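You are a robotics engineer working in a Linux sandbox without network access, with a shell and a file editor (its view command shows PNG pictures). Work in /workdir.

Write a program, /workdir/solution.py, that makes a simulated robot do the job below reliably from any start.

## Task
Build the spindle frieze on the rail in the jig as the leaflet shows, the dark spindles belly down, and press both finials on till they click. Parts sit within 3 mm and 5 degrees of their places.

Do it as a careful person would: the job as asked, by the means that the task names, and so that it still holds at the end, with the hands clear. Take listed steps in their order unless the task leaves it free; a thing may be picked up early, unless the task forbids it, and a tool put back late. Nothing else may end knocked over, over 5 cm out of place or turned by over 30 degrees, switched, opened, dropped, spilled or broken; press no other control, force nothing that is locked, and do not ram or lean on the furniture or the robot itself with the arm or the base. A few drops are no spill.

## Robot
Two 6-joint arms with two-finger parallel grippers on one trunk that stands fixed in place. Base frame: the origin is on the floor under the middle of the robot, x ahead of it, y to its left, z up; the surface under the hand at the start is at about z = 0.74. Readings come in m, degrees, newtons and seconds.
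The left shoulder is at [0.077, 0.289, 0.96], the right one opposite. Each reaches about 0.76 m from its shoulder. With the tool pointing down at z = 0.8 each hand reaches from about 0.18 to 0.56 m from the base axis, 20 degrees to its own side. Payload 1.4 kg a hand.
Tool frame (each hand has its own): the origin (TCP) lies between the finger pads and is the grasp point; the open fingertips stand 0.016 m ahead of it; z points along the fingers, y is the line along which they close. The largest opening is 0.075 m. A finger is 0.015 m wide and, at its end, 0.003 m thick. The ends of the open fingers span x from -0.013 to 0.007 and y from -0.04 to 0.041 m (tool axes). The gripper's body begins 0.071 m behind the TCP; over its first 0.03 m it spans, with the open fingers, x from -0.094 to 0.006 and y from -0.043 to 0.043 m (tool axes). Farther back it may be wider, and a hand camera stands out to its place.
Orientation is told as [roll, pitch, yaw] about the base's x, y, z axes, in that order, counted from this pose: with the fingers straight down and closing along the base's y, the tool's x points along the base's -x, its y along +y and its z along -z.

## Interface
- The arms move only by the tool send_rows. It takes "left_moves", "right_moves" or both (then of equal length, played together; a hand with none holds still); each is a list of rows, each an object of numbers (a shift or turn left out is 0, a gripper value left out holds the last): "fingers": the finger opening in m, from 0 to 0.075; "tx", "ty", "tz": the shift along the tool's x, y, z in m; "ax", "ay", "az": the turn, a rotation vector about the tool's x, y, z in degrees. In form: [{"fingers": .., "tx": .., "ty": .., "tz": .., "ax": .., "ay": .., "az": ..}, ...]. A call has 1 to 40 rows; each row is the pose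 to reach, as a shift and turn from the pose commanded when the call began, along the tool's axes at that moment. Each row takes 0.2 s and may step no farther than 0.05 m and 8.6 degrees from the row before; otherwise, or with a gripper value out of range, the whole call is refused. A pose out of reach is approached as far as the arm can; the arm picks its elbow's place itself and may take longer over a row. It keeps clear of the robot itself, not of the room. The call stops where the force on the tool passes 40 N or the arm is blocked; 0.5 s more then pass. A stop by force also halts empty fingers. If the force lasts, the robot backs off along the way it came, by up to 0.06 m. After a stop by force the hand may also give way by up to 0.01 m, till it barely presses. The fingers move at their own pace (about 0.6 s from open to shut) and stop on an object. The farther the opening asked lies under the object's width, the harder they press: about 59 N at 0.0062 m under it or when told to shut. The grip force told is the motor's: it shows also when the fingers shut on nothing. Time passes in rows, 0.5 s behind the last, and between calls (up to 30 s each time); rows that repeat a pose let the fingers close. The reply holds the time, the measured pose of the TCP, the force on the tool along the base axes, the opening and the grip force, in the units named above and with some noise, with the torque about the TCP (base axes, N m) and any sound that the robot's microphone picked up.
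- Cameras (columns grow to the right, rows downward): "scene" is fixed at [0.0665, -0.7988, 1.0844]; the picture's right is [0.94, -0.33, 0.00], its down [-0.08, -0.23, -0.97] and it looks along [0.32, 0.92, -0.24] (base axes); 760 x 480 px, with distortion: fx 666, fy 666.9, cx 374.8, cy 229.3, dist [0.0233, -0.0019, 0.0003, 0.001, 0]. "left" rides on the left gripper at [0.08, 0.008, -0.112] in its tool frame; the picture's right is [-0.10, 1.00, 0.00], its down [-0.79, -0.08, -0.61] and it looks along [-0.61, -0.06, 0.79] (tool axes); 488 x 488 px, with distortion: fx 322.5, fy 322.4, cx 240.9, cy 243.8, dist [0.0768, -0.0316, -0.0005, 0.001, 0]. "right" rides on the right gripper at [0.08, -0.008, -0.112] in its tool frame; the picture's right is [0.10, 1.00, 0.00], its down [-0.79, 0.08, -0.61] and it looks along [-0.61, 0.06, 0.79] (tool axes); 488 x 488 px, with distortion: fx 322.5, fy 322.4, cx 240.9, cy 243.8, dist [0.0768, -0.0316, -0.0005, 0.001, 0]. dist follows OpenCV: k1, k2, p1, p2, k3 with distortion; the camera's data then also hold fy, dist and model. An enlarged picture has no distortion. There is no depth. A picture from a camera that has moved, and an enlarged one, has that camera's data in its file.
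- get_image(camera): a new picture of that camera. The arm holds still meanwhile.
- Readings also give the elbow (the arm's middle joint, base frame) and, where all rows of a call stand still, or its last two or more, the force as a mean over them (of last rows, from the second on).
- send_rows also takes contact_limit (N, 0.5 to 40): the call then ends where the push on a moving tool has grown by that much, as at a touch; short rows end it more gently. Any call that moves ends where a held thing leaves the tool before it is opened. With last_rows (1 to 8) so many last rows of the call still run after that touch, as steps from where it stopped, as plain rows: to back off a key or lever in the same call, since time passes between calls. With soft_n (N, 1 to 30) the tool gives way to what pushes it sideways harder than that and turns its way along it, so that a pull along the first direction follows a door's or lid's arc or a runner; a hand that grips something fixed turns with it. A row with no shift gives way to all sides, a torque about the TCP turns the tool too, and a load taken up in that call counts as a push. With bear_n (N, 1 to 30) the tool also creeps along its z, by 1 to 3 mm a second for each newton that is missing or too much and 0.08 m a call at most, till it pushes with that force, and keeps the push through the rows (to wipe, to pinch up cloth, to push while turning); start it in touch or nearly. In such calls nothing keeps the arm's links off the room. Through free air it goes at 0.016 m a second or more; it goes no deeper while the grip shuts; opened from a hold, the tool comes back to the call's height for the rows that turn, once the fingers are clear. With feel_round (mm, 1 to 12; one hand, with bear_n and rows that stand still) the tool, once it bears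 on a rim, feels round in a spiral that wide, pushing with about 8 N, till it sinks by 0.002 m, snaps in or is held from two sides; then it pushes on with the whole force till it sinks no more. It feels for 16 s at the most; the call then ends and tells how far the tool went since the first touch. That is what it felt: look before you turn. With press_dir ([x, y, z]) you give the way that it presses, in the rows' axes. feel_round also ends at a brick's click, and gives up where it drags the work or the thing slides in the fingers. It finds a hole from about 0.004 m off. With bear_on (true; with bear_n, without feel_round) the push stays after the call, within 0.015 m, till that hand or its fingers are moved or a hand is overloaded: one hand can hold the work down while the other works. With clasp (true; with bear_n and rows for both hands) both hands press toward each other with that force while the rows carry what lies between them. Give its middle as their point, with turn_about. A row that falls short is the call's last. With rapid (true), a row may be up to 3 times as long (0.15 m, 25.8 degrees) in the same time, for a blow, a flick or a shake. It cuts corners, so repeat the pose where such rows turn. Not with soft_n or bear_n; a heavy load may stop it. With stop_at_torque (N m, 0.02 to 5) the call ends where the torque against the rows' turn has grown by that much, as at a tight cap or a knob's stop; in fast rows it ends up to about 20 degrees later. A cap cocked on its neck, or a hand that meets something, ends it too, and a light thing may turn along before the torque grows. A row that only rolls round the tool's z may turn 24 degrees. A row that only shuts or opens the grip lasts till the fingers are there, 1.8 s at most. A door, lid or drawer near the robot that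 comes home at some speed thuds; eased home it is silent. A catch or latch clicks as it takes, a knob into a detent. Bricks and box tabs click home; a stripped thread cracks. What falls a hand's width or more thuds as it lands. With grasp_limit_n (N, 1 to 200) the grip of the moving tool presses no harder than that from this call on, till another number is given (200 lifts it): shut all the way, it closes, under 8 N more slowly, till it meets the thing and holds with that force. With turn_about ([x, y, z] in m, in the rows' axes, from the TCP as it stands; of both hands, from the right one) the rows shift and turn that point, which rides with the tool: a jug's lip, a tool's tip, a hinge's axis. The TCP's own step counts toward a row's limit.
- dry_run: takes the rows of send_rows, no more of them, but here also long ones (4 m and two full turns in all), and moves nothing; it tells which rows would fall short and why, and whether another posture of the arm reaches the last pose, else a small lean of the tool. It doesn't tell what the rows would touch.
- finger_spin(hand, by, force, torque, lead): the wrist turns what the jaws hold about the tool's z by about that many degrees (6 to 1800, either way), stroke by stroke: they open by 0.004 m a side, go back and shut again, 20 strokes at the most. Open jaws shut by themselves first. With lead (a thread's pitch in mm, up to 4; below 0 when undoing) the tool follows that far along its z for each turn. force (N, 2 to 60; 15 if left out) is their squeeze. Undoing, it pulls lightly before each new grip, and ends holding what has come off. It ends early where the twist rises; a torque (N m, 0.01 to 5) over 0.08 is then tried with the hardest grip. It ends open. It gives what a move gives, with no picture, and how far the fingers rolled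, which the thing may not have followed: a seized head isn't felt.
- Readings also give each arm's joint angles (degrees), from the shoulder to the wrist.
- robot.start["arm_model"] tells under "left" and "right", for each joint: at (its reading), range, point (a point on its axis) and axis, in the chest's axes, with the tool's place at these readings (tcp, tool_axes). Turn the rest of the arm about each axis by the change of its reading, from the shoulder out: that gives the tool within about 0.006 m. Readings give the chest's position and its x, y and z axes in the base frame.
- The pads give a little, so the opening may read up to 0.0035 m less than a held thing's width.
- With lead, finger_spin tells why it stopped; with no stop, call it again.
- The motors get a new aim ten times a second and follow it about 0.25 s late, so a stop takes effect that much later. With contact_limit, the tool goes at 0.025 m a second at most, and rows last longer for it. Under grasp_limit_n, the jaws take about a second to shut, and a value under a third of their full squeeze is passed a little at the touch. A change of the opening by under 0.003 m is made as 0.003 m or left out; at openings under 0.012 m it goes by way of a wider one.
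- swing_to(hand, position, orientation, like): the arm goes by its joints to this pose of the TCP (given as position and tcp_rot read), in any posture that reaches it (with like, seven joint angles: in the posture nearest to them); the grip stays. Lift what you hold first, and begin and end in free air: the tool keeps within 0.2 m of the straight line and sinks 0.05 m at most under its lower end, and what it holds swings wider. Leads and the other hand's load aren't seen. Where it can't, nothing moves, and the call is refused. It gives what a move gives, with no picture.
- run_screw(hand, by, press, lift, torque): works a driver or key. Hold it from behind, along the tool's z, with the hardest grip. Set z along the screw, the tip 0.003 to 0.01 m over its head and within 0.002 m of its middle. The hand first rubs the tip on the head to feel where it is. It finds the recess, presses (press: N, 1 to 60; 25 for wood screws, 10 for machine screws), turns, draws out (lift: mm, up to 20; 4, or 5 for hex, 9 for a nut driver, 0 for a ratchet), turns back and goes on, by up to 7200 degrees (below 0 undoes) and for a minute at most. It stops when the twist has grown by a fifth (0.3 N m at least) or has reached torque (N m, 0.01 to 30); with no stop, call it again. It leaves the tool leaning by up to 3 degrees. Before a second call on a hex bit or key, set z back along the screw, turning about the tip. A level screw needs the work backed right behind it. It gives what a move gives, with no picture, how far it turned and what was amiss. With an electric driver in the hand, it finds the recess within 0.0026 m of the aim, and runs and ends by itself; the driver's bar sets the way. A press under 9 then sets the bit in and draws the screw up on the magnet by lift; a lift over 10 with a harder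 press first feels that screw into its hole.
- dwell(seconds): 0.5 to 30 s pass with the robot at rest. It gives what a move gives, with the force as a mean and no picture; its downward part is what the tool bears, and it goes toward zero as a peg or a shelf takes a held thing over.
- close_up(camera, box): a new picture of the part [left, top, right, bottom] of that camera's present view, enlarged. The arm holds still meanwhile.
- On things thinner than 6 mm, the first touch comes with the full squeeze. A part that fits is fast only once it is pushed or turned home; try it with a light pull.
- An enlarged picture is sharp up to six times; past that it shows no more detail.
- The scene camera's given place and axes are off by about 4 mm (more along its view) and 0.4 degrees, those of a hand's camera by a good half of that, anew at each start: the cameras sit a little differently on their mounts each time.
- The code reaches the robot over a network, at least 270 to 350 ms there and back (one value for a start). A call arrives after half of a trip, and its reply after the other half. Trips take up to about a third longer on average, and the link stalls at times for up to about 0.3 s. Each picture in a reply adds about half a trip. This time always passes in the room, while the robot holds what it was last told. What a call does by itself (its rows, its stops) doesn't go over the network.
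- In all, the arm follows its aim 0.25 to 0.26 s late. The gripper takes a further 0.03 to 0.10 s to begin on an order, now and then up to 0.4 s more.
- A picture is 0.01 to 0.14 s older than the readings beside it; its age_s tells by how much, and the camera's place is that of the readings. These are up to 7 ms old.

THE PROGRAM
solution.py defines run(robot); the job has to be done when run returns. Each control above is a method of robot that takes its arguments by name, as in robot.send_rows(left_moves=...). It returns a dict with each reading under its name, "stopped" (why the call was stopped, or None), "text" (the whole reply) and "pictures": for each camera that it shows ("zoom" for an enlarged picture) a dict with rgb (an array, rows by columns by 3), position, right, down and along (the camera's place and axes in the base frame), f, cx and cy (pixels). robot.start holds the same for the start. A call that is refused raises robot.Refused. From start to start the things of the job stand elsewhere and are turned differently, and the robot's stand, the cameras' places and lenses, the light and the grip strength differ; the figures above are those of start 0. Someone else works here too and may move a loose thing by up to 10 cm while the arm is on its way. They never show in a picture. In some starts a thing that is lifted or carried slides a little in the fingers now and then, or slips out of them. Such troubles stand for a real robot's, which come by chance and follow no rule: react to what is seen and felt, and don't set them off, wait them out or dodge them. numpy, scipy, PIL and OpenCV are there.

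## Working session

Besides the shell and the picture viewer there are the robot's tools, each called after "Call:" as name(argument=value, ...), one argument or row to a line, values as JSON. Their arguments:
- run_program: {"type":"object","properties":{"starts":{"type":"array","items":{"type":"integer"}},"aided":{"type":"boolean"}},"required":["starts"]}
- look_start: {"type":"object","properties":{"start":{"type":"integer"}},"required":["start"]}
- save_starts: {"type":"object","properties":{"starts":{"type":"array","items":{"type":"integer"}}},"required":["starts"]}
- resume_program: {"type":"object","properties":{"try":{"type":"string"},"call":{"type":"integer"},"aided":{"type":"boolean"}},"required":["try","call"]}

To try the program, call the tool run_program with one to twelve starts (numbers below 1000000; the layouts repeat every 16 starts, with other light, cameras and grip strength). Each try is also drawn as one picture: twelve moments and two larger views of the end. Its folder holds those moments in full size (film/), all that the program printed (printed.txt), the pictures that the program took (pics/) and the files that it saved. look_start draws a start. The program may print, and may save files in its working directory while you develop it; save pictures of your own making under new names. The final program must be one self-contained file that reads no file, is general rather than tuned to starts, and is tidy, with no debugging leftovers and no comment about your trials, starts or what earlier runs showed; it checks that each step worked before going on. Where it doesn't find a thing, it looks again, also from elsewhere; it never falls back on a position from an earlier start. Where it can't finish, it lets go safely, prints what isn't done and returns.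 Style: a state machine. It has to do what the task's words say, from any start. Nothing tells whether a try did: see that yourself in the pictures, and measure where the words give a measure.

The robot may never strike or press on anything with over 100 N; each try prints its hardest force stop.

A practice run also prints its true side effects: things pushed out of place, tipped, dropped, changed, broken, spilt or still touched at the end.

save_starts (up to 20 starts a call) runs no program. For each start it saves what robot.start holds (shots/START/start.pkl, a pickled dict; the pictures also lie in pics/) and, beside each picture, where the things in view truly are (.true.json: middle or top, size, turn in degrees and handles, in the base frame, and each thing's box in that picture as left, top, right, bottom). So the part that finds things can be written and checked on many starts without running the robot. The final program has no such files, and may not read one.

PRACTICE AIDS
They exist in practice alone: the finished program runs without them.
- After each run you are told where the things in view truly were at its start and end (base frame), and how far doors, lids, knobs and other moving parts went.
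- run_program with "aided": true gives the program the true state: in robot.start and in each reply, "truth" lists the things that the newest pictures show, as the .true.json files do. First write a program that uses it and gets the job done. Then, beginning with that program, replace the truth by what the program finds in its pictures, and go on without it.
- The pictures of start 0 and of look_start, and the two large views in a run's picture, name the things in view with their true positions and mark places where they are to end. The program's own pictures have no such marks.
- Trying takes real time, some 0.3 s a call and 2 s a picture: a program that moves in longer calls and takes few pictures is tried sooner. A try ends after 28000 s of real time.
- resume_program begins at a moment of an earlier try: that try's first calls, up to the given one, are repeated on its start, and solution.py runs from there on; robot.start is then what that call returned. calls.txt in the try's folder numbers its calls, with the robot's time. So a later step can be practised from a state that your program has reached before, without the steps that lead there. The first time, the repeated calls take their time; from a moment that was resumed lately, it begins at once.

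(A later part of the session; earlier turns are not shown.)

```bash
cd /workdir && ls && wc -l src/*.py dev/*.py && cat src/a_geometry.py src/b_bench.py
```

```text
dev
pics
runs
shots
solution.py
src
src_old0
start0
   253 src/a_geometry.py
    38 src/b_bench.py
   257 src/c_vision.py
   211 src/d_arm.py
   106 src/e_plan.py
    96 src/f_bench.py
   336 src/g_job.py
    94 dev/ba.py
    52 dev/bench0.py
    27 dev/bench1.py
   101 dev/debug_tail.py
    35 dev/kin.py
    34 dev/lib.py
    14 dev/sheet.py
    23 dev/t1.py
    15 dev/t10.py
    38 dev/t11.py
     7 dev/t12.py
    16 dev/t13.py
    22 dev/t14.py
    18 dev/t15.py
    10 dev/t16.py
    12 dev/t17.py
    16 dev/t18.py
    28 dev/t2.py
    19 dev/t3.py
    20 dev/t4.py
    20 dev/t5.py
    17 dev/t6.py
    15 dev/t7.py
    40 dev/t8.py
    14 dev/t9.py
    30 dev/x_base.py
  2034 total
"""Builds the spindle frieze with two arms and their hand cameras.

The arms' readings are too coarse for the joints of the frieze, so every pick and
every insertion is steered by fitting a solid model of the bench to the edges in
the hand camera's picture.  The job itself is a state machine (see Job).

Poses are 4 x 4 matrices in the base frame.  A twist is a shift and a rotation
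vector along the base axes, about the pose's own origin.
"""
import cv2
import numpy as np
from scipy.spatial.transform import Rotation

MM = 1e-3
DEG = np.pi / 180
UP = np.array([0.0, 0.0, 1.0])


# ---------------------------------------------------------------- poses

def turn(vector):
    return Rotation.from_rotvec(np.array(vector, float)).as_matrix()


def turn_vector(matrix):
    return Rotation.from_matrix(matrix).as_rotvec()


def pose(position=(0, 0, 0), axes=np.eye(3)):
    T = np.zeros(np.broadcast_shapes(np.shape(position)[:-1], np.shape(axes)[:-2]) + (4, 4))
    T[..., :3, :3], T[..., :3, 3], T[..., 3, 3] = axes, position, 1
    return T


def inverse(T):
    return pose(-T[:3, :3].T @ T[:3, 3], T[:3, :3].T)


def apply(T, points):
    return np.asarray(points, float) @ T[:3, :3].T + T[:3, 3]


def moved(T, twist):
    return pose(T[..., :3, 3] + twist[..., :3], turn(twist[..., 3:]) @ T[..., :3, :3])


def shifted(T, shift):
    return pose(T[..., :3, 3] + shift, T[..., :3, :3])


def twist_between(A, B):
    turning = B[..., :3, :3] @ np.swapaxes(A[..., :3, :3], -1, -2)
    return np.concatenate([B[..., :3, 3] - A[..., :3, 3], turn_vector(turning)], axis=-1)


def place(x, y, z):
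    return pose(np.array([x, y, z]) * MM)


def spun(angles):
    return pose(axes=turn(np.multiply.outer(angles, UP)))


def pointing(tilt, yaw):
    """Axes of a tool that leans its fingers forward from straight down by tilt, heading yaw."""
    return turn(np.multiply.outer(yaw, UP)) @ turn(np.multiply.outer(np.pi - tilt, [0, 1, 0]))


def glide(A, B, shares):
    return moved(A, np.outer(shares, twist_between(A, B)))


def length(v):
    return np.linalg.norm(v, axis=-1)


def unit(v):
    return v / np.maximum(np.linalg.norm(v, axis=-1, keepdims=True), 1e-12)


def spread(shift_mm, turn_deg, axes=None):
    """Covariance of a twist from standard deviations along the given axes."""
    sd = np.r_[np.ones(3) * shift_mm * MM, np.ones(3) * turn_deg * DEG]
    A = np.kron(np.eye(2), np.eye(3) if axes is None else axes)
    return A @ np.diag(sd ** 2) @ A.T


def carried_over(arm):
    """Maps a twist about one point to the same twist about a point `arm` away."""
    A = np.tile(np.eye(6), np.shape(arm)[:-1] + (1, 1))
    A[..., :3, 3:] = np.cross(np.asarray(arm)[..., None, :], np.eye(3))
    return A


# ---------------------------------------------------------------- solids

def line_points(a, b):
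    n = max(2, int(np.linalg.norm(b - a) / MM))
    return a + np.outer((np.arange(n) + 0.5) / n, b - a), np.tile((b - a) / n, (n, 1))


class Box:
    """A block with eased edges; sizes in mm, upright about (x, y)."""

    def __init__(self, width, length, z0, z1, x=0.0, y=0.0, ease=0.2):
        self.lo = np.array([x - width / 2, y - length / 2, z0]) * MM
        self.hi = np.array([x + width / 2, y + length / 2, z1]) * MM
        ends = np.array([self.lo + ease * MM, self.hi - ease * MM])
        points, steps, faces = [], [], []
        for along in range(3):
            i, j = (along + 1) % 3, (along + 2) % 3
            for side_i in (0, 1):
                for side_j in (0, 1):
                    a, b = ends[0].copy(), ends[1].copy()
                    a[i] = b[i] = ends[side_i, i]
                    a[j] = b[j] = ends[side_j, j]
                    P, S = line_points(a, b)
                    points.append(P[1:-1])
                    steps.append(S[1:-1])
                    faces.append(np.tile([i + 3 * side_i, j + 3 * side_j], (len(P) - 2, 1)))
        self.points, self.steps, self.faces = map(np.concatenate, (points, steps, faces))
        self.skin = np.concatenate([np.linspace(P[0], P[-1], len(P) // 14 + 2) for P in points])

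    def distance(self, points):
        out = np.maximum(self.lo - points, points - self.hi)
        return length(np.maximum(out, 0)) + np.minimum(out.max(axis=1), 0)

    def outline(self, eye):
        seen = np.r_[eye < self.lo, eye > self.hi][self.faces].any(axis=1)
        return self.points[seen], self.steps[seen]

    def hit(self, eye, rays):
        """Ray parameter of the first hit (inf for a miss) and the face that is hit."""
        rays = np.where(np.abs(rays) < 1e-12, 1e-12, rays)
        a, b = (self.lo - eye) / rays, (self.hi - eye) / rays
        near, far = np.minimum(a, b), np.maximum(a, b).min(axis=1)
        t = near.max(axis=1)
        return np.where((t < far) & (t > 0), t, np.inf), near.argmax(axis=1)


class Turned:
    """A turned piece about the z axis; the profile is (z, radius) in mm, from the foot up."""

    def __init__(self, profile):
        closed = np.array([(profile[0][0], 0)] + list(profile) + [(profile[-1][0], 0)], float)
        self.z = (closed[:, 0] + 1e-3 * np.arange(len(closed))) * MM
        self.r = closed[:, 1] * MM
        self.normal = unit(np.c_[np.diff(self.z), -np.diff(self.r)])
        self.bend = np.diff(np.arctan2(self.normal[:, 1], self.normal[:, 0]))
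        self.patch = np.r_[0, np.cumsum(np.abs(self.bend) > 28 * DEG)]
        width = 2 * self.r.max() / MM + 0.1
        self.bounds = Box(width, width, self.z[0] / MM - 0.1, self.z[-1] / MM + 0.1)
        self.lo, self.hi = self.bounds.lo, self.bounds.hi
        a = np.arange(6) * np.pi / 3
        self.skin = np.concatenate([np.c_[r * np.cos(a), r * np.sin(a), z + 0 * a] for z, r in profile]) * MM

    def distance(self, points):
        out = np.c_[length(points[:, :2]) - self.r.max(), self.z[0] - points[:, 2], points[:, 2] - self.z[-1]]
        return length(np.maximum(out, 0)) + np.minimum(out.max(axis=1), 0)

    def outline(self, eye):
        reach, bearing = np.hypot(eye[0], eye[1]), np.arctan2(eye[1], eye[0])
        nr, nz = self.normal.T
        limit = (nr * self.r[:-1] + nz * (self.z[:-1] - eye[2])) / (nr * reach + 1e-12)
        points, steps = [], []
        for k in np.flatnonzero(np.abs(limit) < 1):
            for a in bearing + np.array([-1, 1]) * np.arccos(limit[k]):
                P, S = line_points(*[np.array([self.r[m] * np.cos(a), self.r[m] * np.sin(a), self.z[m]])
                                     for m in (k, k + 1)])
                points.append(P)
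                steps.append(S)
        a = np.arange(64) * np.pi / 32
        facing = np.cos(a - bearing) > limit[:, None]
        for k, bend in enumerate(self.bend):
            rim = facing[k] & facing[k + 1] & (abs(bend) > 28 * DEG)
            if bend > 0:
                rim |= facing[k] != facing[k + 1]
            c, s, r = np.cos(a[rim]), np.sin(a[rim]), self.r[k + 1]
            points.append(np.c_[r * c, r * s, np.full(len(c), self.z[k + 1])])
            steps.append(np.c_[-s, c, 0 * c] * r * np.pi / 32)
        return np.concatenate(points), np.concatenate(steps)

    def hit(self, eye, rays):
        t, patch = np.full(len(rays), np.inf), np.zeros(len(rays), int)
        near = np.isfinite(self.bounds.hit(eye, rays)[0])
        if near.any():
            d = rays[near][:, :, None]
            slope = np.diff(self.r) / np.diff(self.z)
            r0, r1 = self.r[:-1] + slope * (eye[2] - self.z[:-1]), slope * d[:, 2]
            a = d[:, 0] ** 2 + d[:, 1] ** 2 - r1 ** 2
            b = eye[0] * d[:, 0] + eye[1] * d[:, 1] - r0 * r1
            square = b * b - a * (eye[0] ** 2 + eye[1] ** 2 - r0 ** 2)
            best = np.full(a.shape, np.inf)
            for sign in (-1, 1):
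                root = (-b + sign * np.sqrt(np.abs(square))) / np.where(a == 0, 1e-18, a)
                z = eye[2] + root * d[:, 2]
                inside = (square >= 0) & (root > 0) & (z >= self.z[:-1]) & (z <= self.z[1:])
                best = np.where(inside, np.minimum(best, root), best)
            t[near], patch[near] = best.min(axis=1), self.patch[best.argmin(axis=1)]
        return t, patch


def round_hole(x, y, z, width):
    a = np.arange(32) * np.pi / 16
    r = width / 2 * MM
    return (np.array([x, y, z]) * MM + r * np.c_[np.cos(a), np.sin(a), 0 * a],
            np.c_[-np.sin(a), np.cos(a), 0 * a] * r * np.pi / 16)


def square_hole(x, y, z, width):
    corners = (np.array([x, y, z]) + width / 2 * np.array([[1, -1, 0], [1, 1, 0], [-1, 1, 0], [-1, -1, 0]])) * MM
    sides = [line_points(corners[k], corners[(k + 1) % 4]) for k in range(4)]
    return tuple(np.concatenate([side[k][1:-1] for side in sides]) for k in (0, 1))


class Body:
    """A rigid thing on the bench: solids, holes in its upper face, and where it is thought to be."""

    def __init__(self, name, solids, holes=(), T=None):
        self.name, self.solids, self.holes = name, solids, holes
        self.T = np.eye(4) if T is None else T
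        self.skin = np.concatenate([solid.skin for solid in solids])

    def distance(self, points, horizon):
        """How far each point is from the body, where that is under the horizon."""
        nearest = np.full(len(points), horizon)
        around = apply(self.T, self.skin)
        close = np.flatnonzero(points[:, 2] < around[:, 2].max() + horizon)
        local = apply(inverse(self.T), points[close])
        for solid in self.solids:
            near = ((local > solid.lo - horizon) & (local < solid.hi + horizon)).all(axis=1)
            nearest[close[near]] = np.minimum(nearest[close[near]], solid.distance(local[near]))
        return nearest

    def hit(self, eye, rays):
        back = inverse(self.T)
        eye, rays = apply(back, eye), rays @ self.T[:3, :3]
        t, surface = np.full(len(rays), np.inf), np.zeros(len(rays), int)
        for k, solid in enumerate(self.solids):
            depth, face = solid.hit(eye, rays)
            surface = np.where(depth < t, 32 * k + face, surface)
            t = np.minimum(t, depth)
        return t, surface

    def outline(self, eye):
        """Points on the edges that face the eye, the steps between them, and which are rims of holes."""
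        eye = apply(inverse(self.T), eye)
        parts = [solid.outline(eye) for solid in self.solids]
        solid_count = sum(len(P) for P, _ in parts)
        parts += [(P, S) for P, S in self.holes if eye[2] > P[0, 2]]
        points, steps = (np.concatenate([part[k] for part in parts]) for k in (0, 1))
        return apply(self.T, points), steps @ self.T[:3, :3].T, np.arange(len(points)) >= solid_count



# ---------------------------------------------------------------- the kit (sizes in mm)
# The bench frame lies on the table under the middle of the bottom rail, y along the rail.
# A spindle's or post's frame lies at its lower shoulder, a finial's and the top rail's underneath.

TABLE_HEIGHT = 0.74
RACK_TOP, RAIL_TOP, SHAFT, TOP_RAIL_HEIGHT = 20, 34, 100, 22
HOLES, MORTISE = (104, 52, 0, -52, -104), 156
RACK_Y = 270
SPINDLE_SLOTS, POST_SLOTS = (-120, -65, -10, 45, 100), (25, 90)

FOOT = [(-11, 2.8), (-7, 4.8), (0, 4.8), (0, 9.5), (8.6, 9.5)]
HEAD = [(91, 9.5), (100, 9.5), (100, 4.8), (107, 4.8), (111, 2.8)]
VASE = [(13, 6), (18, 9.4), (26, 11.8), (34, 11.8), (44, 9.7), (58, 7.2), (70, 5.7), (80.5, 5.2), (84, 8), (88, 6)]
BALL = [(12, 6), (15, 8), (18.7, 5.5), (37, 5.5), (40, 8.1), (44.2, 10.5), (50, 11.8), (55.8, 10.5), (60, 8.1),
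        (63, 5.5), (81.7, 5.5), (85, 8), (88, 6)]
SHAPES = {
    "ball spindle": [Turned(FOOT + BALL + HEAD)],
    "vase spindle": [Turned(FOOT + VASE + HEAD)],
    "post": [Box(28.4, 28.4, 0, 99.6), Box(14.4, 14.4, 99.6, 119.5), Box(14.4, 14.4, -11, 0),
             Turned([(119.1, 4.6), (122, 5.3), (122, 4), (131.5, 4), (134, 2.7)])],
    "finial": [Turned([(0, 13), (8.9, 13), (13.2, 8.3), (17.7, 11.9), (22.7, 12.8), (28.5, 11.2), (33.8, 6.1),
                       (36, 1.9)])],
    "top rail": [Box(36.7, 364.8, 13.8, 22.2), Box(32.7, 361.2, 0, 13.8)],
    "table": [Box(800, 2000, -30, 0, x=210, y=-660)],
    "jig": [Box(72.4, 400.5, 0, 20.2), Box(32.4, 360.2, 20.2, 34.1)],
    "racks": [Box(280.3, 48.5, 0, 20.2, x=-10, y=RACK_Y), Box(275.3, 48.5, 0, 20.2, x=-7.5, y=-RACK_Y)],
}
OPENINGS = {
    "jig": [round_hole(0, y, RAIL_TOP, 9.8) for y in HOLES]
           + [square_hole(0, y, RAIL_TOP, 14.5) for y in (MORTISE, -MORTISE)],
    "top rail": [square_hole(0, y, TOP_RAIL_HEIGHT, 14.5) for y in (MORTISE, -MORTISE)],
}


def make(name, T=None):
    return Body(name, SHAPES[name], OPENINGS.get(name, ()), T)
```

```bash
cd /workdir && cat src/c_vision.py src/d_arm.py
```

```text
# ---------------------------------------------------------------- pictures

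class View:
    """One picture, its lens, and the pose T of its camera (x right, y down, z along)."""

    def __init__(self, picture):
        self.rgb = np.asarray(picture["rgb"], np.float32)[..., :3]
        self.height, self.width = self.rgb.shape[:2]
        self.f = np.array([picture["f"], picture.get("fy", picture["f"])], float)
        self.centre = np.array([picture["cx"], picture["cy"]], float)
        self.dist = np.array(picture.get("dist", np.zeros(5)), float)
        axes = np.c_[picture["right"], picture["down"], picture["along"]]
        self.read = pose(picture["position"], Rotation.from_matrix(axes).as_matrix())
        self.T = self.read.copy()
        self.blocked = np.zeros((self.height, self.width), np.uint8)

    def lens(self, local):
        depth = np.maximum(local[:, 2], 1e-3)
        x, y = local[:, 0] / depth, local[:, 1] / depth
        k1, k2, p1, p2, k3 = self.dist
        r2 = np.minimum(x * x + y * y, 1.6)
        s = 1 + r2 * (k1 + r2 * (k2 + r2 * k3))
        bent = np.c_[x * s + 2 * p1 * x * y + p2 * (r2 + 2 * x * x), y * s + p1 * (r2 + 2 * y * y) + 2 * p2 * x * y]
        return self.centre + self.f * bent

    def pixels(self, points):
        return self.lens(apply(inverse(self.T), np.atleast_2d(points)))

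    def block(self, local, margin):
        """Marks the outline of points (camera frame) as showing the robot itself."""
        local = local[local[:, 2] > 5 * MM]
        if len(local) >= 3:
            hull = cv2.convexHull(np.clip(self.lens(local), -4000, 4000).astype(np.int32))
            cv2.fillConvexPoly(self.blocked, hull, 1)
            cv2.polylines(self.blocked, [hull], True, 1, int(2 * margin) + 1)

    def shows(self, uv, border=4):
        u, v = np.round(np.clip(uv, -1, 5000)).astype(int).T
        inside = (u >= border) & (v >= border) & (u < self.width - border) & (v < self.height - border)
        return inside & (self.blocked[np.clip(v, 0, self.height - 1), np.clip(u, 0, self.width - 1)] == 0)

    def sample(self, image, uv):
        flat = uv.reshape(-1, 2).astype(np.float32)
        flat = np.vstack([flat, np.zeros((-len(flat) % 256, 2), np.float32)]).reshape(-1, 256, 2)
        values = cv2.remap(image, flat, None, cv2.INTER_LINEAR, borderMode=cv2.BORDER_REPLICATE)
        return values.reshape(-1, *image.shape[2:])[:uv.size // 2].reshape(uv.shape[:-1] + image.shape[2:])


def first_hit(bodies, eye, rays):
    """For each ray: its parameter at the first hit, the body's index (-1: none) and the surface."""
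    t, who, surface = np.full(len(rays), np.inf), np.full(len(rays), -1), np.zeros(len(rays), int)
    for k, body in enumerate(bodies):
        depth, face = body.hit(eye, rays)
        nearer = depth < t
        t, who, surface = np.minimum(t, depth), np.where(nearer, k, who), np.where(nearer, face, surface)
    return t, who, surface


PLAIN, ON_GREEN, HOLE = range(3)


class Edges:
    """The edges of some bodies that a view should show, as short pieces.

    A piece is the rim of a dark hole, wood against the green table, or a plain
    step in colour.  Its normal points out of the hole or toward the green.
    """

    def __init__(self, view, bodies, wanted, spacing=4.0):
        self.view, self.bodies = view, bodies
        eye, found = view.T[:3, 3], []
        for k, body in enumerate(bodies):
            if body in wanted:
                P, S, hole = body.outline(eye)
                uv = view.pixels(P)
                length = np.linalg.norm(view.pixels(P + S) - uv, axis=1) * view.shows(uv)
                keep = np.diff(np.floor(np.cumsum(length * np.where(hole, 2, 1)) / spacing), prepend=0) > 0
                found.append((P[keep], S[keep], hole[keep], np.full(keep.sum(), k)))
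        P, S, hole, owner = (np.concatenate(column) for column in zip(*found))
        distance = np.linalg.norm(P - eye, axis=1)
        across = unit(np.cross(P - eye, S))
        pixel = across * (distance / view.f[0])[:, None]
        rays = (P - eye)[None] + np.array([-3, -1.2, 0, 1.2, 3])[:, None, None] * pixel[None]
        t, who, surface = (a.reshape(5, -1) for a in first_hit(bodies, eye, rays.reshape(-1, 3)))
        face = who * 1024 + surface
        ahead = (1 - t) * distance
        hidden = (ahead[2] > 2.5 * MM) | ((ahead > 4 * MM) & (who != owner)).any(axis=0)
        is_edge = (face[1] != face[3]) | (np.abs(np.minimum(t[1], 9) - np.minimum(t[3], 9)) * distance > 6 * MM)
        own = (who[1] == owner) | (who[3] == owner)
        table = np.isin(who, [k for k, body in enumerate(bodies) if body.name == "table"])
        keep = ~hidden & own & (is_edge | hole)
        flip = np.where(table[1] & ~hole, -1.0, 1.0)[:, None]
        self.kind = np.where(hole, HOLE, np.where(table[1] | table[3], ON_GREEN, PLAIN))[keep]
        self.crowded = ((face[0] != face[1]) | (face[3] != face[4]))[keep]
        self.outer = ((who[1] != who[3]) | hole)[keep]
        self.owner = owner[keep]
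        self.local = np.zeros((keep.sum(), 3, 3))
        triple = np.stack([P, P + unit(S) * 0.2 * MM, P + flip * across * 0.2 * MM], axis=1)[keep]
        for k in np.unique(self.owner):
            self.local[self.owner == k] = apply(inverse(bodies[k].T), triple[self.owner == k])

    def __len__(self):
        return len(self.owner)

    def of(self, body):
        return self.owner == self.bodies.index(body)

    def project(self):
        triple = np.zeros_like(self.local)
        for k in np.unique(self.owner):
            triple[self.owner == k] = apply(self.bodies[k].T, self.local[self.owner == k])
        self.points = triple[:, 0]
        self.uv = self.view.pixels(self.points)
        self.tangent = unit(self.view.pixels(triple[:, 1]) - self.uv)
        normal = self.tangent[:, ::-1] * [1, -1]
        self.normal = normal * np.sign(np.sum(normal * (self.view.pixels(triple[:, 2]) - self.uv), axis=1))[:, None]

    def jacobian(self, mover):
        """How the pieces' pixels (n x 2) change with a twist of the camera or of one body."""
        G = np.stack([self.view.pixels(self.points + e * 1e-5) - self.uv for e in np.eye(3)], axis=2) / 1e-5
        J = np.concatenate([G, np.cross((self.points - mover.T[:3, 3])[:, None], G)], axis=2)
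        return -J if mover is self.view else J * self.of(mover)[:, None, None]

    def response(self, slope):
        """Strength of each piece's kind of edge, from the colour's slope along its normal."""
        kind = self.kind.reshape(-1, *[1] * (slope.ndim - 2))
        red, green, blue = np.moveaxis(slope, -1, 0)
        plain = np.sqrt((red + green + blue) ** 2 / 9 + 0.7 * (red - green) ** 2 + 0.3 * (green - blue) ** 2)
        return np.where(kind == ON_GREEN, green - red, np.where(kind == HOLE, (red + green + blue) / 3, plain))

    def measure(self, reach):
        """Offset along the normal to the best edge near each piece, and how clear that edge is (0 to 1)."""
        if not hasattr(self.view, "smooth"):
            self.view.smooth = cv2.GaussianBlur(self.view.rgb, (0, 0), 0.6)
        n = int(4 * reach) + 5
        offsets = np.arange(-n, n + 1) * 0.5
        uv = (self.uv[:, None, None] + offsets[None, :, None, None] * self.normal[:, None, None]
              + np.array([-1.3, 0, 1.3])[None, None, :, None] * self.tangent[:, None, None])
        colour = self.view.sample(self.view.smooth, uv).mean(axis=2)
        strength = self.response((colour[:, 4:] + colour[:, 3:-1] - colour[:, 1:-3] - colour[:, :-4]) / 3)
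        left, mid, right = strength[:, :-2], strength[:, 1:-1], strength[:, 2:]
        offsets = offsets[3:-3]
        score = np.where((mid >= left) & (mid > right), mid, 0) * np.exp(-0.5 * (offsets / reach) ** 2)
        row, best = np.arange(len(self)), score.argmax(axis=1)
        left, mid, right = left[row, best], mid[row, best], right[row, best]
        offset = offsets[best] + 0.25 * (right - left) / np.maximum(2 * mid - left - right, 1e-6)
        clear = np.clip((mid - 1.2) / 3.0, 0, 1) * (score[row, best] > 0)
        return np.clip(offset, -n, n), clear

    def support(self, holes_only=False):
        """Share of the outer edges that the picture shows where they should be, and their count."""
        chosen = self.kind == HOLE if holes_only else self.outer
        if not chosen.any():
            return 0.0, 0
        self.project()
        offset, clear = self.measure(1.0)
        return float(np.mean(((np.abs(offset) < 1.2) & (clear > 0.3))[chosen])), int(chosen.sum())


def search(edges, mover, cov, rng, count=2500):
    """Moves the camera or a body to the best match of edges anywhere within its covariance."""
    edges.project()
    view, J = edges.view, edges.jacobian(mover) @ np.linalg.cholesky(cov)
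    Jn = np.einsum("ni,nij->nj", edges.normal, J)
    leverage = np.einsum("ni,ij,nj->n", Jn, np.linalg.inv(Jn.T @ Jn / 400 + np.eye(6)), Jn)
    weight = np.sqrt(leverage) * np.where(edges.kind == PLAIN, 0.5, 1.0) * np.where(edges.outer, 1.0, 0.5)
    pick = rng.choice(len(edges), 350, p=weight / weight.sum())
    uv, normal, J, Jn, kind = edges.uv[pick], edges.normal[pick], J[pick], Jn[pick], edges.kind[pick]
    metric, axes = np.linalg.eigh(Jn.T @ Jn / len(pick))
    size = np.sqrt(metric.sum())
    tries = np.vstack([np.zeros(6), 1.25 * rng.standard_normal((count if size > 3 else count // 5, 6))])
    blur = float(np.clip(size / 4, 1.2, 4.0))
    while True:
        smooth = cv2.GaussianBlur(view.rgb, (0, 0), blur)
        channels = cv2.merge([smooth[..., 1] - smooth[..., 0], smooth.mean(axis=2)])
        slopes = cv2.merge([cv2.Sobel(channels, cv2.CV_32F, *d, scale=blur / 8) for d in ((1, 0), (0, 1))])
        slopes[view.blocked > 0] = 0
        at = uv + (J.reshape(-1, 6) @ tries.T).T.reshape(len(tries), -1, 2)
        g = view.sample(slopes, at)
        green = g[..., 0] * normal[:, 0] + g[..., 2] * normal[:, 1]
        light = g[..., 1] * normal[:, 0] + g[..., 3] * normal[:, 1]
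        match = np.where(kind == ON_GREEN, green / 12, np.where(kind == HOLE, light, np.hypot(light, green)) / 8)
        score = np.tanh(match).mean(axis=1) - 0.002 * np.sum(tries ** 2, axis=1)
        elite = tries[np.argsort(-score)[:24]]
        if blur <= 1.0:
            break
        step = np.minimum(0.6, 0.6 * blur / np.sqrt(np.maximum(metric, 1e-9)))
        tries = np.vstack([elite, np.repeat(elite, 20, axis=0) + (rng.standard_normal((480, 6)) * step) @ axes.T])
        blur *= 0.8
    mover.T = moved(mover.T, np.linalg.cholesky(cov) @ elite[0])


def refine(edges, mover, mean, cov, reaches):
    """Robust least squares on the edges; returns the information that they hold on the mover's twist."""
    prior, information = np.linalg.inv(cov), np.zeros((6, 6))
    for reach in reaches:
        edges.project()
        offset, clear = edges.measure(reach)
        J = np.einsum("ni,nij->nj", edges.normal, edges.jacobian(mover))
        trust = clear * np.where(edges.crowded, 0.3, 1.0) * np.where(edges.outer, 1.0, 0.5)
        trust /= 0.45 ** 2 * max(1.0, np.sqrt(trust.sum() / 40))
        pull, step = prior @ twist_between(mover.T, mean), np.zeros(6)
        for _ in range(5):
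            weight = trust / (1 + ((offset - J @ step) / (0.5 * reach)) ** 2) ** 2
            information = J.T @ (J * weight[:, None])
            step = np.linalg.solve(information + prior, J.T @ (weight * offset) + pull)
        mover.T = moved(mover.T, step)
    return information


def fit(view, bodies, wanted, mover, cov, rng, wide=True):
    """Fits the pose of the camera or of one body to the edges of the wanted bodies.

    Returns the edges at the fitted pose and the information that they gave.
    """
    mean, information = mover.T.copy(), np.zeros((6, 6))
    for stage in range(3):
        edges = Edges(view, bodies, wanted)
        if len(edges) < 12:
            break
        if stage == 0 and wide:
            search(edges, mover, cov, rng)
        else:
            information = refine(edges, mover, mean, cov, (2.5, 2.0, 1.5) if stage < 2 else (1.5, 1.0, 1.0))
    return edges, information



CELL = 2.5 * MM
FLOOR_PLAN = np.stack(np.meshgrid(np.arange(0.12, 0.78, CELL), np.arange(-0.55, 0.55, CELL), indexing="ij"), axis=-1)


def laid_flat(view, height, known):
    """The picture as a plan at one height: 1 for wood, -1 for green, 0 where unseen or a known body is."""
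    points = np.c_[FLOOR_PLAN.reshape(-1, 2), np.full(FLOOR_PLAN.size // 2, height)]
    uv = view.pixels(points)
    seen = view.shows(uv)
    seen[seen] = first_hit(known, view.T[:3, 3], points[seen] - view.T[:3, 3])[1] < 0
    red, green, _ = view.sample(cv2.GaussianBlur(view.rgb, (0, 0), 1.0), np.clip(uv, -9, 999)).T
    return (seen * np.tanh((red - green) / (red + green + 10) / 0.06)).reshape(FLOOR_PLAN.shape[:2]).astype(np.float32)


def spot(plan, shapes, yaws):
    """Where, and turned how, the shapes match a plan best: (score, pose) for each yaw, the best first."""
    half = int(max(length(apply(shape.T, shape.skin)[:, :2]).max() for shape in shapes) / CELL) + 7
    cells = np.mgrid[-half:half + 1, -half:half + 1].reshape(2, -1).T * CELL
    upright = first_hit(shapes, 50 * UP, np.c_[cells, np.full(len(cells), -50)])[1] >= 0
    upright = upright.reshape(2 * half + 1, -1).astype(np.float32)
    found = []
    for yaw in yaws:
        inside = cv2.warpAffine(upright, cv2.getRotationMatrix2D((half, half), yaw / DEG, 1), upright.shape)
        around = cv2.dilate(inside, np.ones((11, 11))) - inside
        score = cv2.filter2D(plan, -1, inside / inside.sum() - around / around.sum(), borderType=cv2.BORDER_CONSTANT)
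        best = np.unravel_index(score.argmax(), score.shape)
        found.append((float(score[best]), pose((*FLOOR_PLAN[best], TABLE_HEIGHT), turn(yaw * UP))))
    return sorted(found, key=lambda match: -match[0])


# ---------------------------------------------------------------- arms (sizes in mm, tool frame)

JOINTS = [0, 1, 3, 4, 5, 6]
WIDE_OPEN = 0.075
PAD = 5                     # how far ahead of the TCP the pads take hold
# Sections of a finger: z, its two ends in x, its thickness.
FINGER = np.array([(16, -5, 7.5, 2.5), (0, -19, 7.5, 5), (-12, -27, 7.5, 7), (-27, -52, 7.5, 14),
                   (-42, -97, 7.5, 22), (-60, -97, 7.5, 24)])
# The outline that a finger shows to its camera: x, y outward from the pad, z.
FINGER_OUTLINE = np.array([(7.5, 13.4, -28), (7.5, 7, -12.6), (7.5, 2.2, 13.9), (7.5, 0, 14), (-3.9, 0, 15.8),
                           (-18.3, 0, -0.8), (-30.3, 0, -20)])
WRIST = [Box(106, 124, -84, -58, x=-44), Box(60, 60, -200, -84, x=-44), Box(70, 64, -200, -132, x=-102),
         Box(90, 12, -125, -110, x=30), Box(30, 44, -132, -101, x=89)]


def finger_points(opening, sections=FINGER):
    """Points on the faces of both fingers, one set for each."""
    levels = np.concatenate([np.linspace(a, b, 3)[1:] for a, b in zip(sections[:-1], sections[1:])] + [sections[:1]])
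    one = np.array([(x, opening / 2 / MM + y, z) for z, back, front, thick in levels
                    for x in np.linspace(back, front, int((front - back) / 14) + 2) for y in (0, thick)]) * MM
    return one, one * [1, -1, 1]


class Chain:
    """An arm's joints: the tool's pose for given angles, and the angles for a given pose."""

    def __init__(self, model, chest):
        self.rest = np.radians(model["at"])[JOINTS]
        self.limits = np.radians(model["range"])[JOINTS]
        self.limits[2, 0] = 20 * DEG            # the elbow is straight a little below this
        self.points = apply(chest, np.array(model["point"])[JOINTS])
        self.axes = unit(np.array(model["axis"])[JOINTS]) @ chest[:3, :3].T
        self.tool = chest @ pose(model["tcp"], turn(turn_vector(np.transpose(model["tool_axes"]))))

    def forward(self, angles):
        T, axes, points = np.tile(np.eye(4), (len(angles), 1, 1)), [], []
        for axis, point, angle in zip(self.axes, self.points, (angles - self.rest).T):
            axes.append(T[:, :3, :3] @ axis)
            points.append(T[:, :3, :3] @ point + T[:, :3, 3])
            R = turn(np.outer(angle, axis))
            T = T @ pose(point - R @ point, R)
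        T = T @ self.tool
        return T, np.concatenate([np.cross(axes, T[:, :3, 3] - points), axes], axis=2).transpose(1, 2, 0)

    def bearing(self, points):
        return np.arctan2(points[..., 1] - self.points[0, 1], points[..., 0] - self.points[0, 0])

    def solve(self, targets, angles=None, rounds=10):
        """Angles for each pose, and the least room that they leave to the joints' ends (-1: no solution)."""
        if angles is None:
            angles = np.tile(np.radians([0, 25, 90, 45, 90, 0]), (len(targets), 1))
            angles[:, 0] = self.bearing(targets[:, :3, 3]) * self.axes[0, 2]
        weights = np.array([1, 1, 1, 0.15, 0.15, 0.15])
        for _ in range(rounds):
            T, J = self.forward(angles)
            miss, J = twist_between(T, targets) * weights, J * weights[:, None]
            step = np.linalg.solve(J.transpose(0, 2, 1) @ J + 2e-5 * np.eye(6), (miss[:, None] @ J)[:, 0, :, None])[..., 0]
            angles = np.clip(angles + step / np.maximum(1, np.abs(step).max(axis=1) / 0.6)[:, None], *self.limits.T)
        room = np.minimum(angles - self.limits[:, 0], self.limits[:, 1] - angles) * [1, 1, 0.25, 1, 1, 0.5]
        return angles, np.where(length(miss) < 0.5 * MM, room.min(axis=1), -1.0)


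class Arm:
    """One arm with its gripper and camera.

    A Kalman filter learns from the pictures how far the true tool lies from its reading.
    Its state holds the joints' offsets, the base's and the tool's own misplacement, the
    sag under gravity, the joints' play, and a remainder that fades as the arm moves on.
    """

    PLAY, REMAINDER = slice(24, 30), slice(30, 36)
    PRIOR = np.r_[np.radians([0.4, 0.5, 0.5, 1.3, 1.0, 2.8]), np.array([6, 6, 3]) * MM, np.radians([0.2, 0.3, 1.0]),
                  np.ones(3) * 1.2 * MM, np.ones(3) * 0.3 * DEG, np.radians([0.1, 0.6, 1.0, 2.0, 1.5, 0.1]),
                  np.radians([0.14, 0.06, 0.06, 0.06, 0.08, 0.08]), np.ones(3) * 0.6 * MM, np.ones(3) * 0.12 * DEG]

    def __init__(self, robot, side):
        start = robot.start
        self.robot, self.side, self.sign = robot, side, 1 if side == "left" else -1
        self.chain = Chain(start["arm_model"][side], pose(start["chest position"], np.transpose(start["chest axes"])))
        self.errors, self.doubt = np.zeros(36), np.diag(self.PRIOR ** 2)
        self.errors[[10, 19, 21, 22]] = np.radians([-1.0, 1.3, 3.0, 1.5])
        self.angles = self.chain.rest
        self.note(start)
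        self.commanded = self.read
        self.mount_as_read = inverse(self.read) @ View(start["pictures"][side]).read
        self.mount, self.calibrated = self.mount_as_read.copy(), False
        self.load = self.hold = None            # the part in the fingers and its pose in the tool frame

    def note(self, reply):
        self.reply = reply
        axes = Rotation.from_euler("xyz", reply[self.side + "_tcp_rot"], degrees=True).as_matrix()
        self.read = pose(reply[self.side + "_position"], axes @ np.diag([-1.0, 1.0, -1.0]))
        self.opening = reply[self.side + "_grip_width"]
        self.force = np.array(reply[self.side + "_force"])
        angles = np.radians(reply[self.side + "_joint angles"])[JOINTS]
        travel, self.angles = np.abs(angles - self.angles), angles
        kept = np.ones(36)
        kept[self.PLAY] = np.exp(-(travel / (2 * DEG)) ** 2)
        kept[self.REMAINDER] = 0.98 * np.exp(-travel.sum() / (80 * DEG))
        fresh = 1 - kept ** 2
        fresh[self.PLAY] = 1
        self.errors = self.errors * kept
        self.doubt = self.doubt * np.outer(kept, kept) + np.diag(fresh * self.PRIOR ** 2)

    def effects(self, angles):
        """The tool's twist for a unit of each error, at each set of angles."""
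        T, J = self.chain.forward(angles)
        own = np.zeros_like(J)
        own[:, :3, :3] = own[:, 3:, 3:] = T[:, :3, :3]
        lever = -(carried_over(-0.1 * T[:, :3, 2]) @ J)[:, 2:3]
        return np.concatenate([J, carried_over(T[:, :3, 3] - self.chain.points[0]), own, J * lever, J,
                               np.broadcast_to(np.eye(6), J.shape)], axis=2)

    def tool(self):
        return moved(self.read, self.effects(self.angles[None])[0] @ self.errors)

    def reach(self, targets):
        """The readings at which the true tool has these poses, and the joints' room there."""
        angles, _ = self.chain.solve(targets)
        for _ in range(2):
            readings = moved(targets, -self.effects(angles) @ self.errors)
            angles, room = self.chain.solve(readings, angles, 3)
        return readings, room

    def camera_effects(self):
        return carried_over(self.read[:3, :3] @ self.mount[:3, 3]) @ self.effects(self.angles[None])[0]

    def camera_doubt(self):
        H = self.camera_effects()
        return H @ self.doubt @ H.T

    def learn(self, view, information, cov):
        """Takes in a camera pose that was fitted, from the predicted pose with the covariance cov."""
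        H, offset = self.camera_effects(), twist_between(self.tool() @ self.mount, view.T)
        gain = self.doubt @ H.T @ np.linalg.inv(np.eye(6) + information @ H @ self.doubt @ H.T)
        self.errors = self.errors + gain @ (information + np.linalg.inv(cov)) @ offset
        doubt = self.doubt - gain @ information @ H @ self.doubt
        self.doubt = (doubt + doubt.T) / 2

    def picture(self):
        view = View(self.robot.get_image(camera=self.side)["pictures"][self.side])
        self.read = view.read @ inverse(self.mount_as_read)
        if not self.calibrated:
            self.calibrate(view)
        view.T = self.tool() @ self.mount
        back, margin = inverse(self.mount), 3 if self.calibrated else 14
        for k in range(len(FINGER) - 1):
            for points in finger_points(self.opening, FINGER[k:k + 2]):
                view.block(apply(back, points), margin)
        view.block(apply(back, WRIST[0].skin), margin + 6)
        return view

    def calibrate(self, view):
        """Finds where the camera sits on its mount from the outlines of the fingers."""
        corners = (FINGER_OUTLINE + [0, self.opening / 2 / MM, 0]) * MM
        sides = [line_points(a, b) for flip in (1, -1)
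                 for a, b in zip(corners[:-1] * [1, flip, 1], corners[1:] * [1, flip, 1]) if length(a - b) > 0]
        points, steps = (np.concatenate([side[k][::2] for side in sides]) for k in (0, 1))
        back = inverse(self.mount_as_read)
        normal = unit(view.lens(apply(back, points + steps)) - view.lens(apply(back, points)))[:, ::-1] * [1, -1]
        best, grid = np.zeros(3), np.mgrid[-6:7, -6:7, -6:7].reshape(3, -1).T * MM
        for step, blur in ((1.0, 1.8), (0.3, 0.9), (0.08, 0.8)):
            smooth, tries = cv2.GaussianBlur(view.rgb, (0, 0), blur), best + grid * step
            uv = view.lens(apply(back, (points + tries[:, None]).reshape(-1, 3))).reshape(len(tries), -1, 2)
            contrast = length(view.sample(smooth, uv + normal * blur) - view.sample(smooth, uv - normal * blur))
            score = np.tanh(contrast / 20).mean(axis=1)
            best = tries[score.argmax()]
        if score.max() > 0.7:
            self.mount, self.calibrated = shifted(self.mount_as_read, -best), True

    def skin(self, opening=None):
        """Points on the hand and on what it holds, with the room that each needs round it."""
        fingers = np.concatenate(finger_points(self.opening if opening is None else opening))
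        points = np.concatenate([fingers] + [solid.skin for solid in WRIST])
        room = np.interp(-points[:, 2], [-10 * MM, 50 * MM], [2 * MM, 8 * MM])
        if self.load is not None and opening is None:
            points = np.concatenate([points, apply(self.hold, self.load.skin)])
            room = np.r_[room, np.zeros(len(self.load.skin))]
        return points, room

    def send(self, targets, step=0.03, fingers=None, rests=2, pressing=False, **limits):
        """Moves the true tool through poses in straight lines; returns why it was stopped, or None."""
        path, last = [], self.commanded
        for reading in self.reach(np.array(targets))[0]:
            twist = twist_between(last, reading)
            count = int(max(length(twist[:3]) / step, length(twist[3:]) / (5 * DEG))) + 1
            shares = np.arange(1, count + 1) / count
            path += list(glide(last, reading, shares + 0.4 * shares * (1 - shares) * (2 * shares - 1)))
            path += [reading] * rests
            last = reading
        for first in range(0, len(path), 40):
            poses = inverse(self.commanded) @ np.array(path[first:first + 40])
            rows = [dict(zip(("tx", "ty", "tz", "ax", "ay", "az"), map(float, row)))
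                    for row in np.c_[poses[:, :3, 3], turn_vector(poses[:, :3, :3]) / DEG]]
            if fingers is not None:
                rows[0]["fingers"] = fingers
            self.note(self.robot.send_rows(**{self.side + "_moves": rows}, **limits))
            self.commanded = self.commanded @ poses[-1]
            if self.reply["stopped"] or any("out of reach" in key for key in self.reply):
                self.commanded = self.read
                break
        if not pressing:                        # a lasting gap to the reading is an error in the reckoned command
            self.commanded = moved(self.commanded, 0.2 * twist_between(self.commanded, self.read))
        if self.load is not None:
            self.load.T = self.tool() @ self.hold
        return self.reply["stopped"]

    def set_fingers(self, opening):
        self.note(self.robot.send_rows(**{self.side + "_moves": [{"fingers": float(opening)}] * 3}))
```

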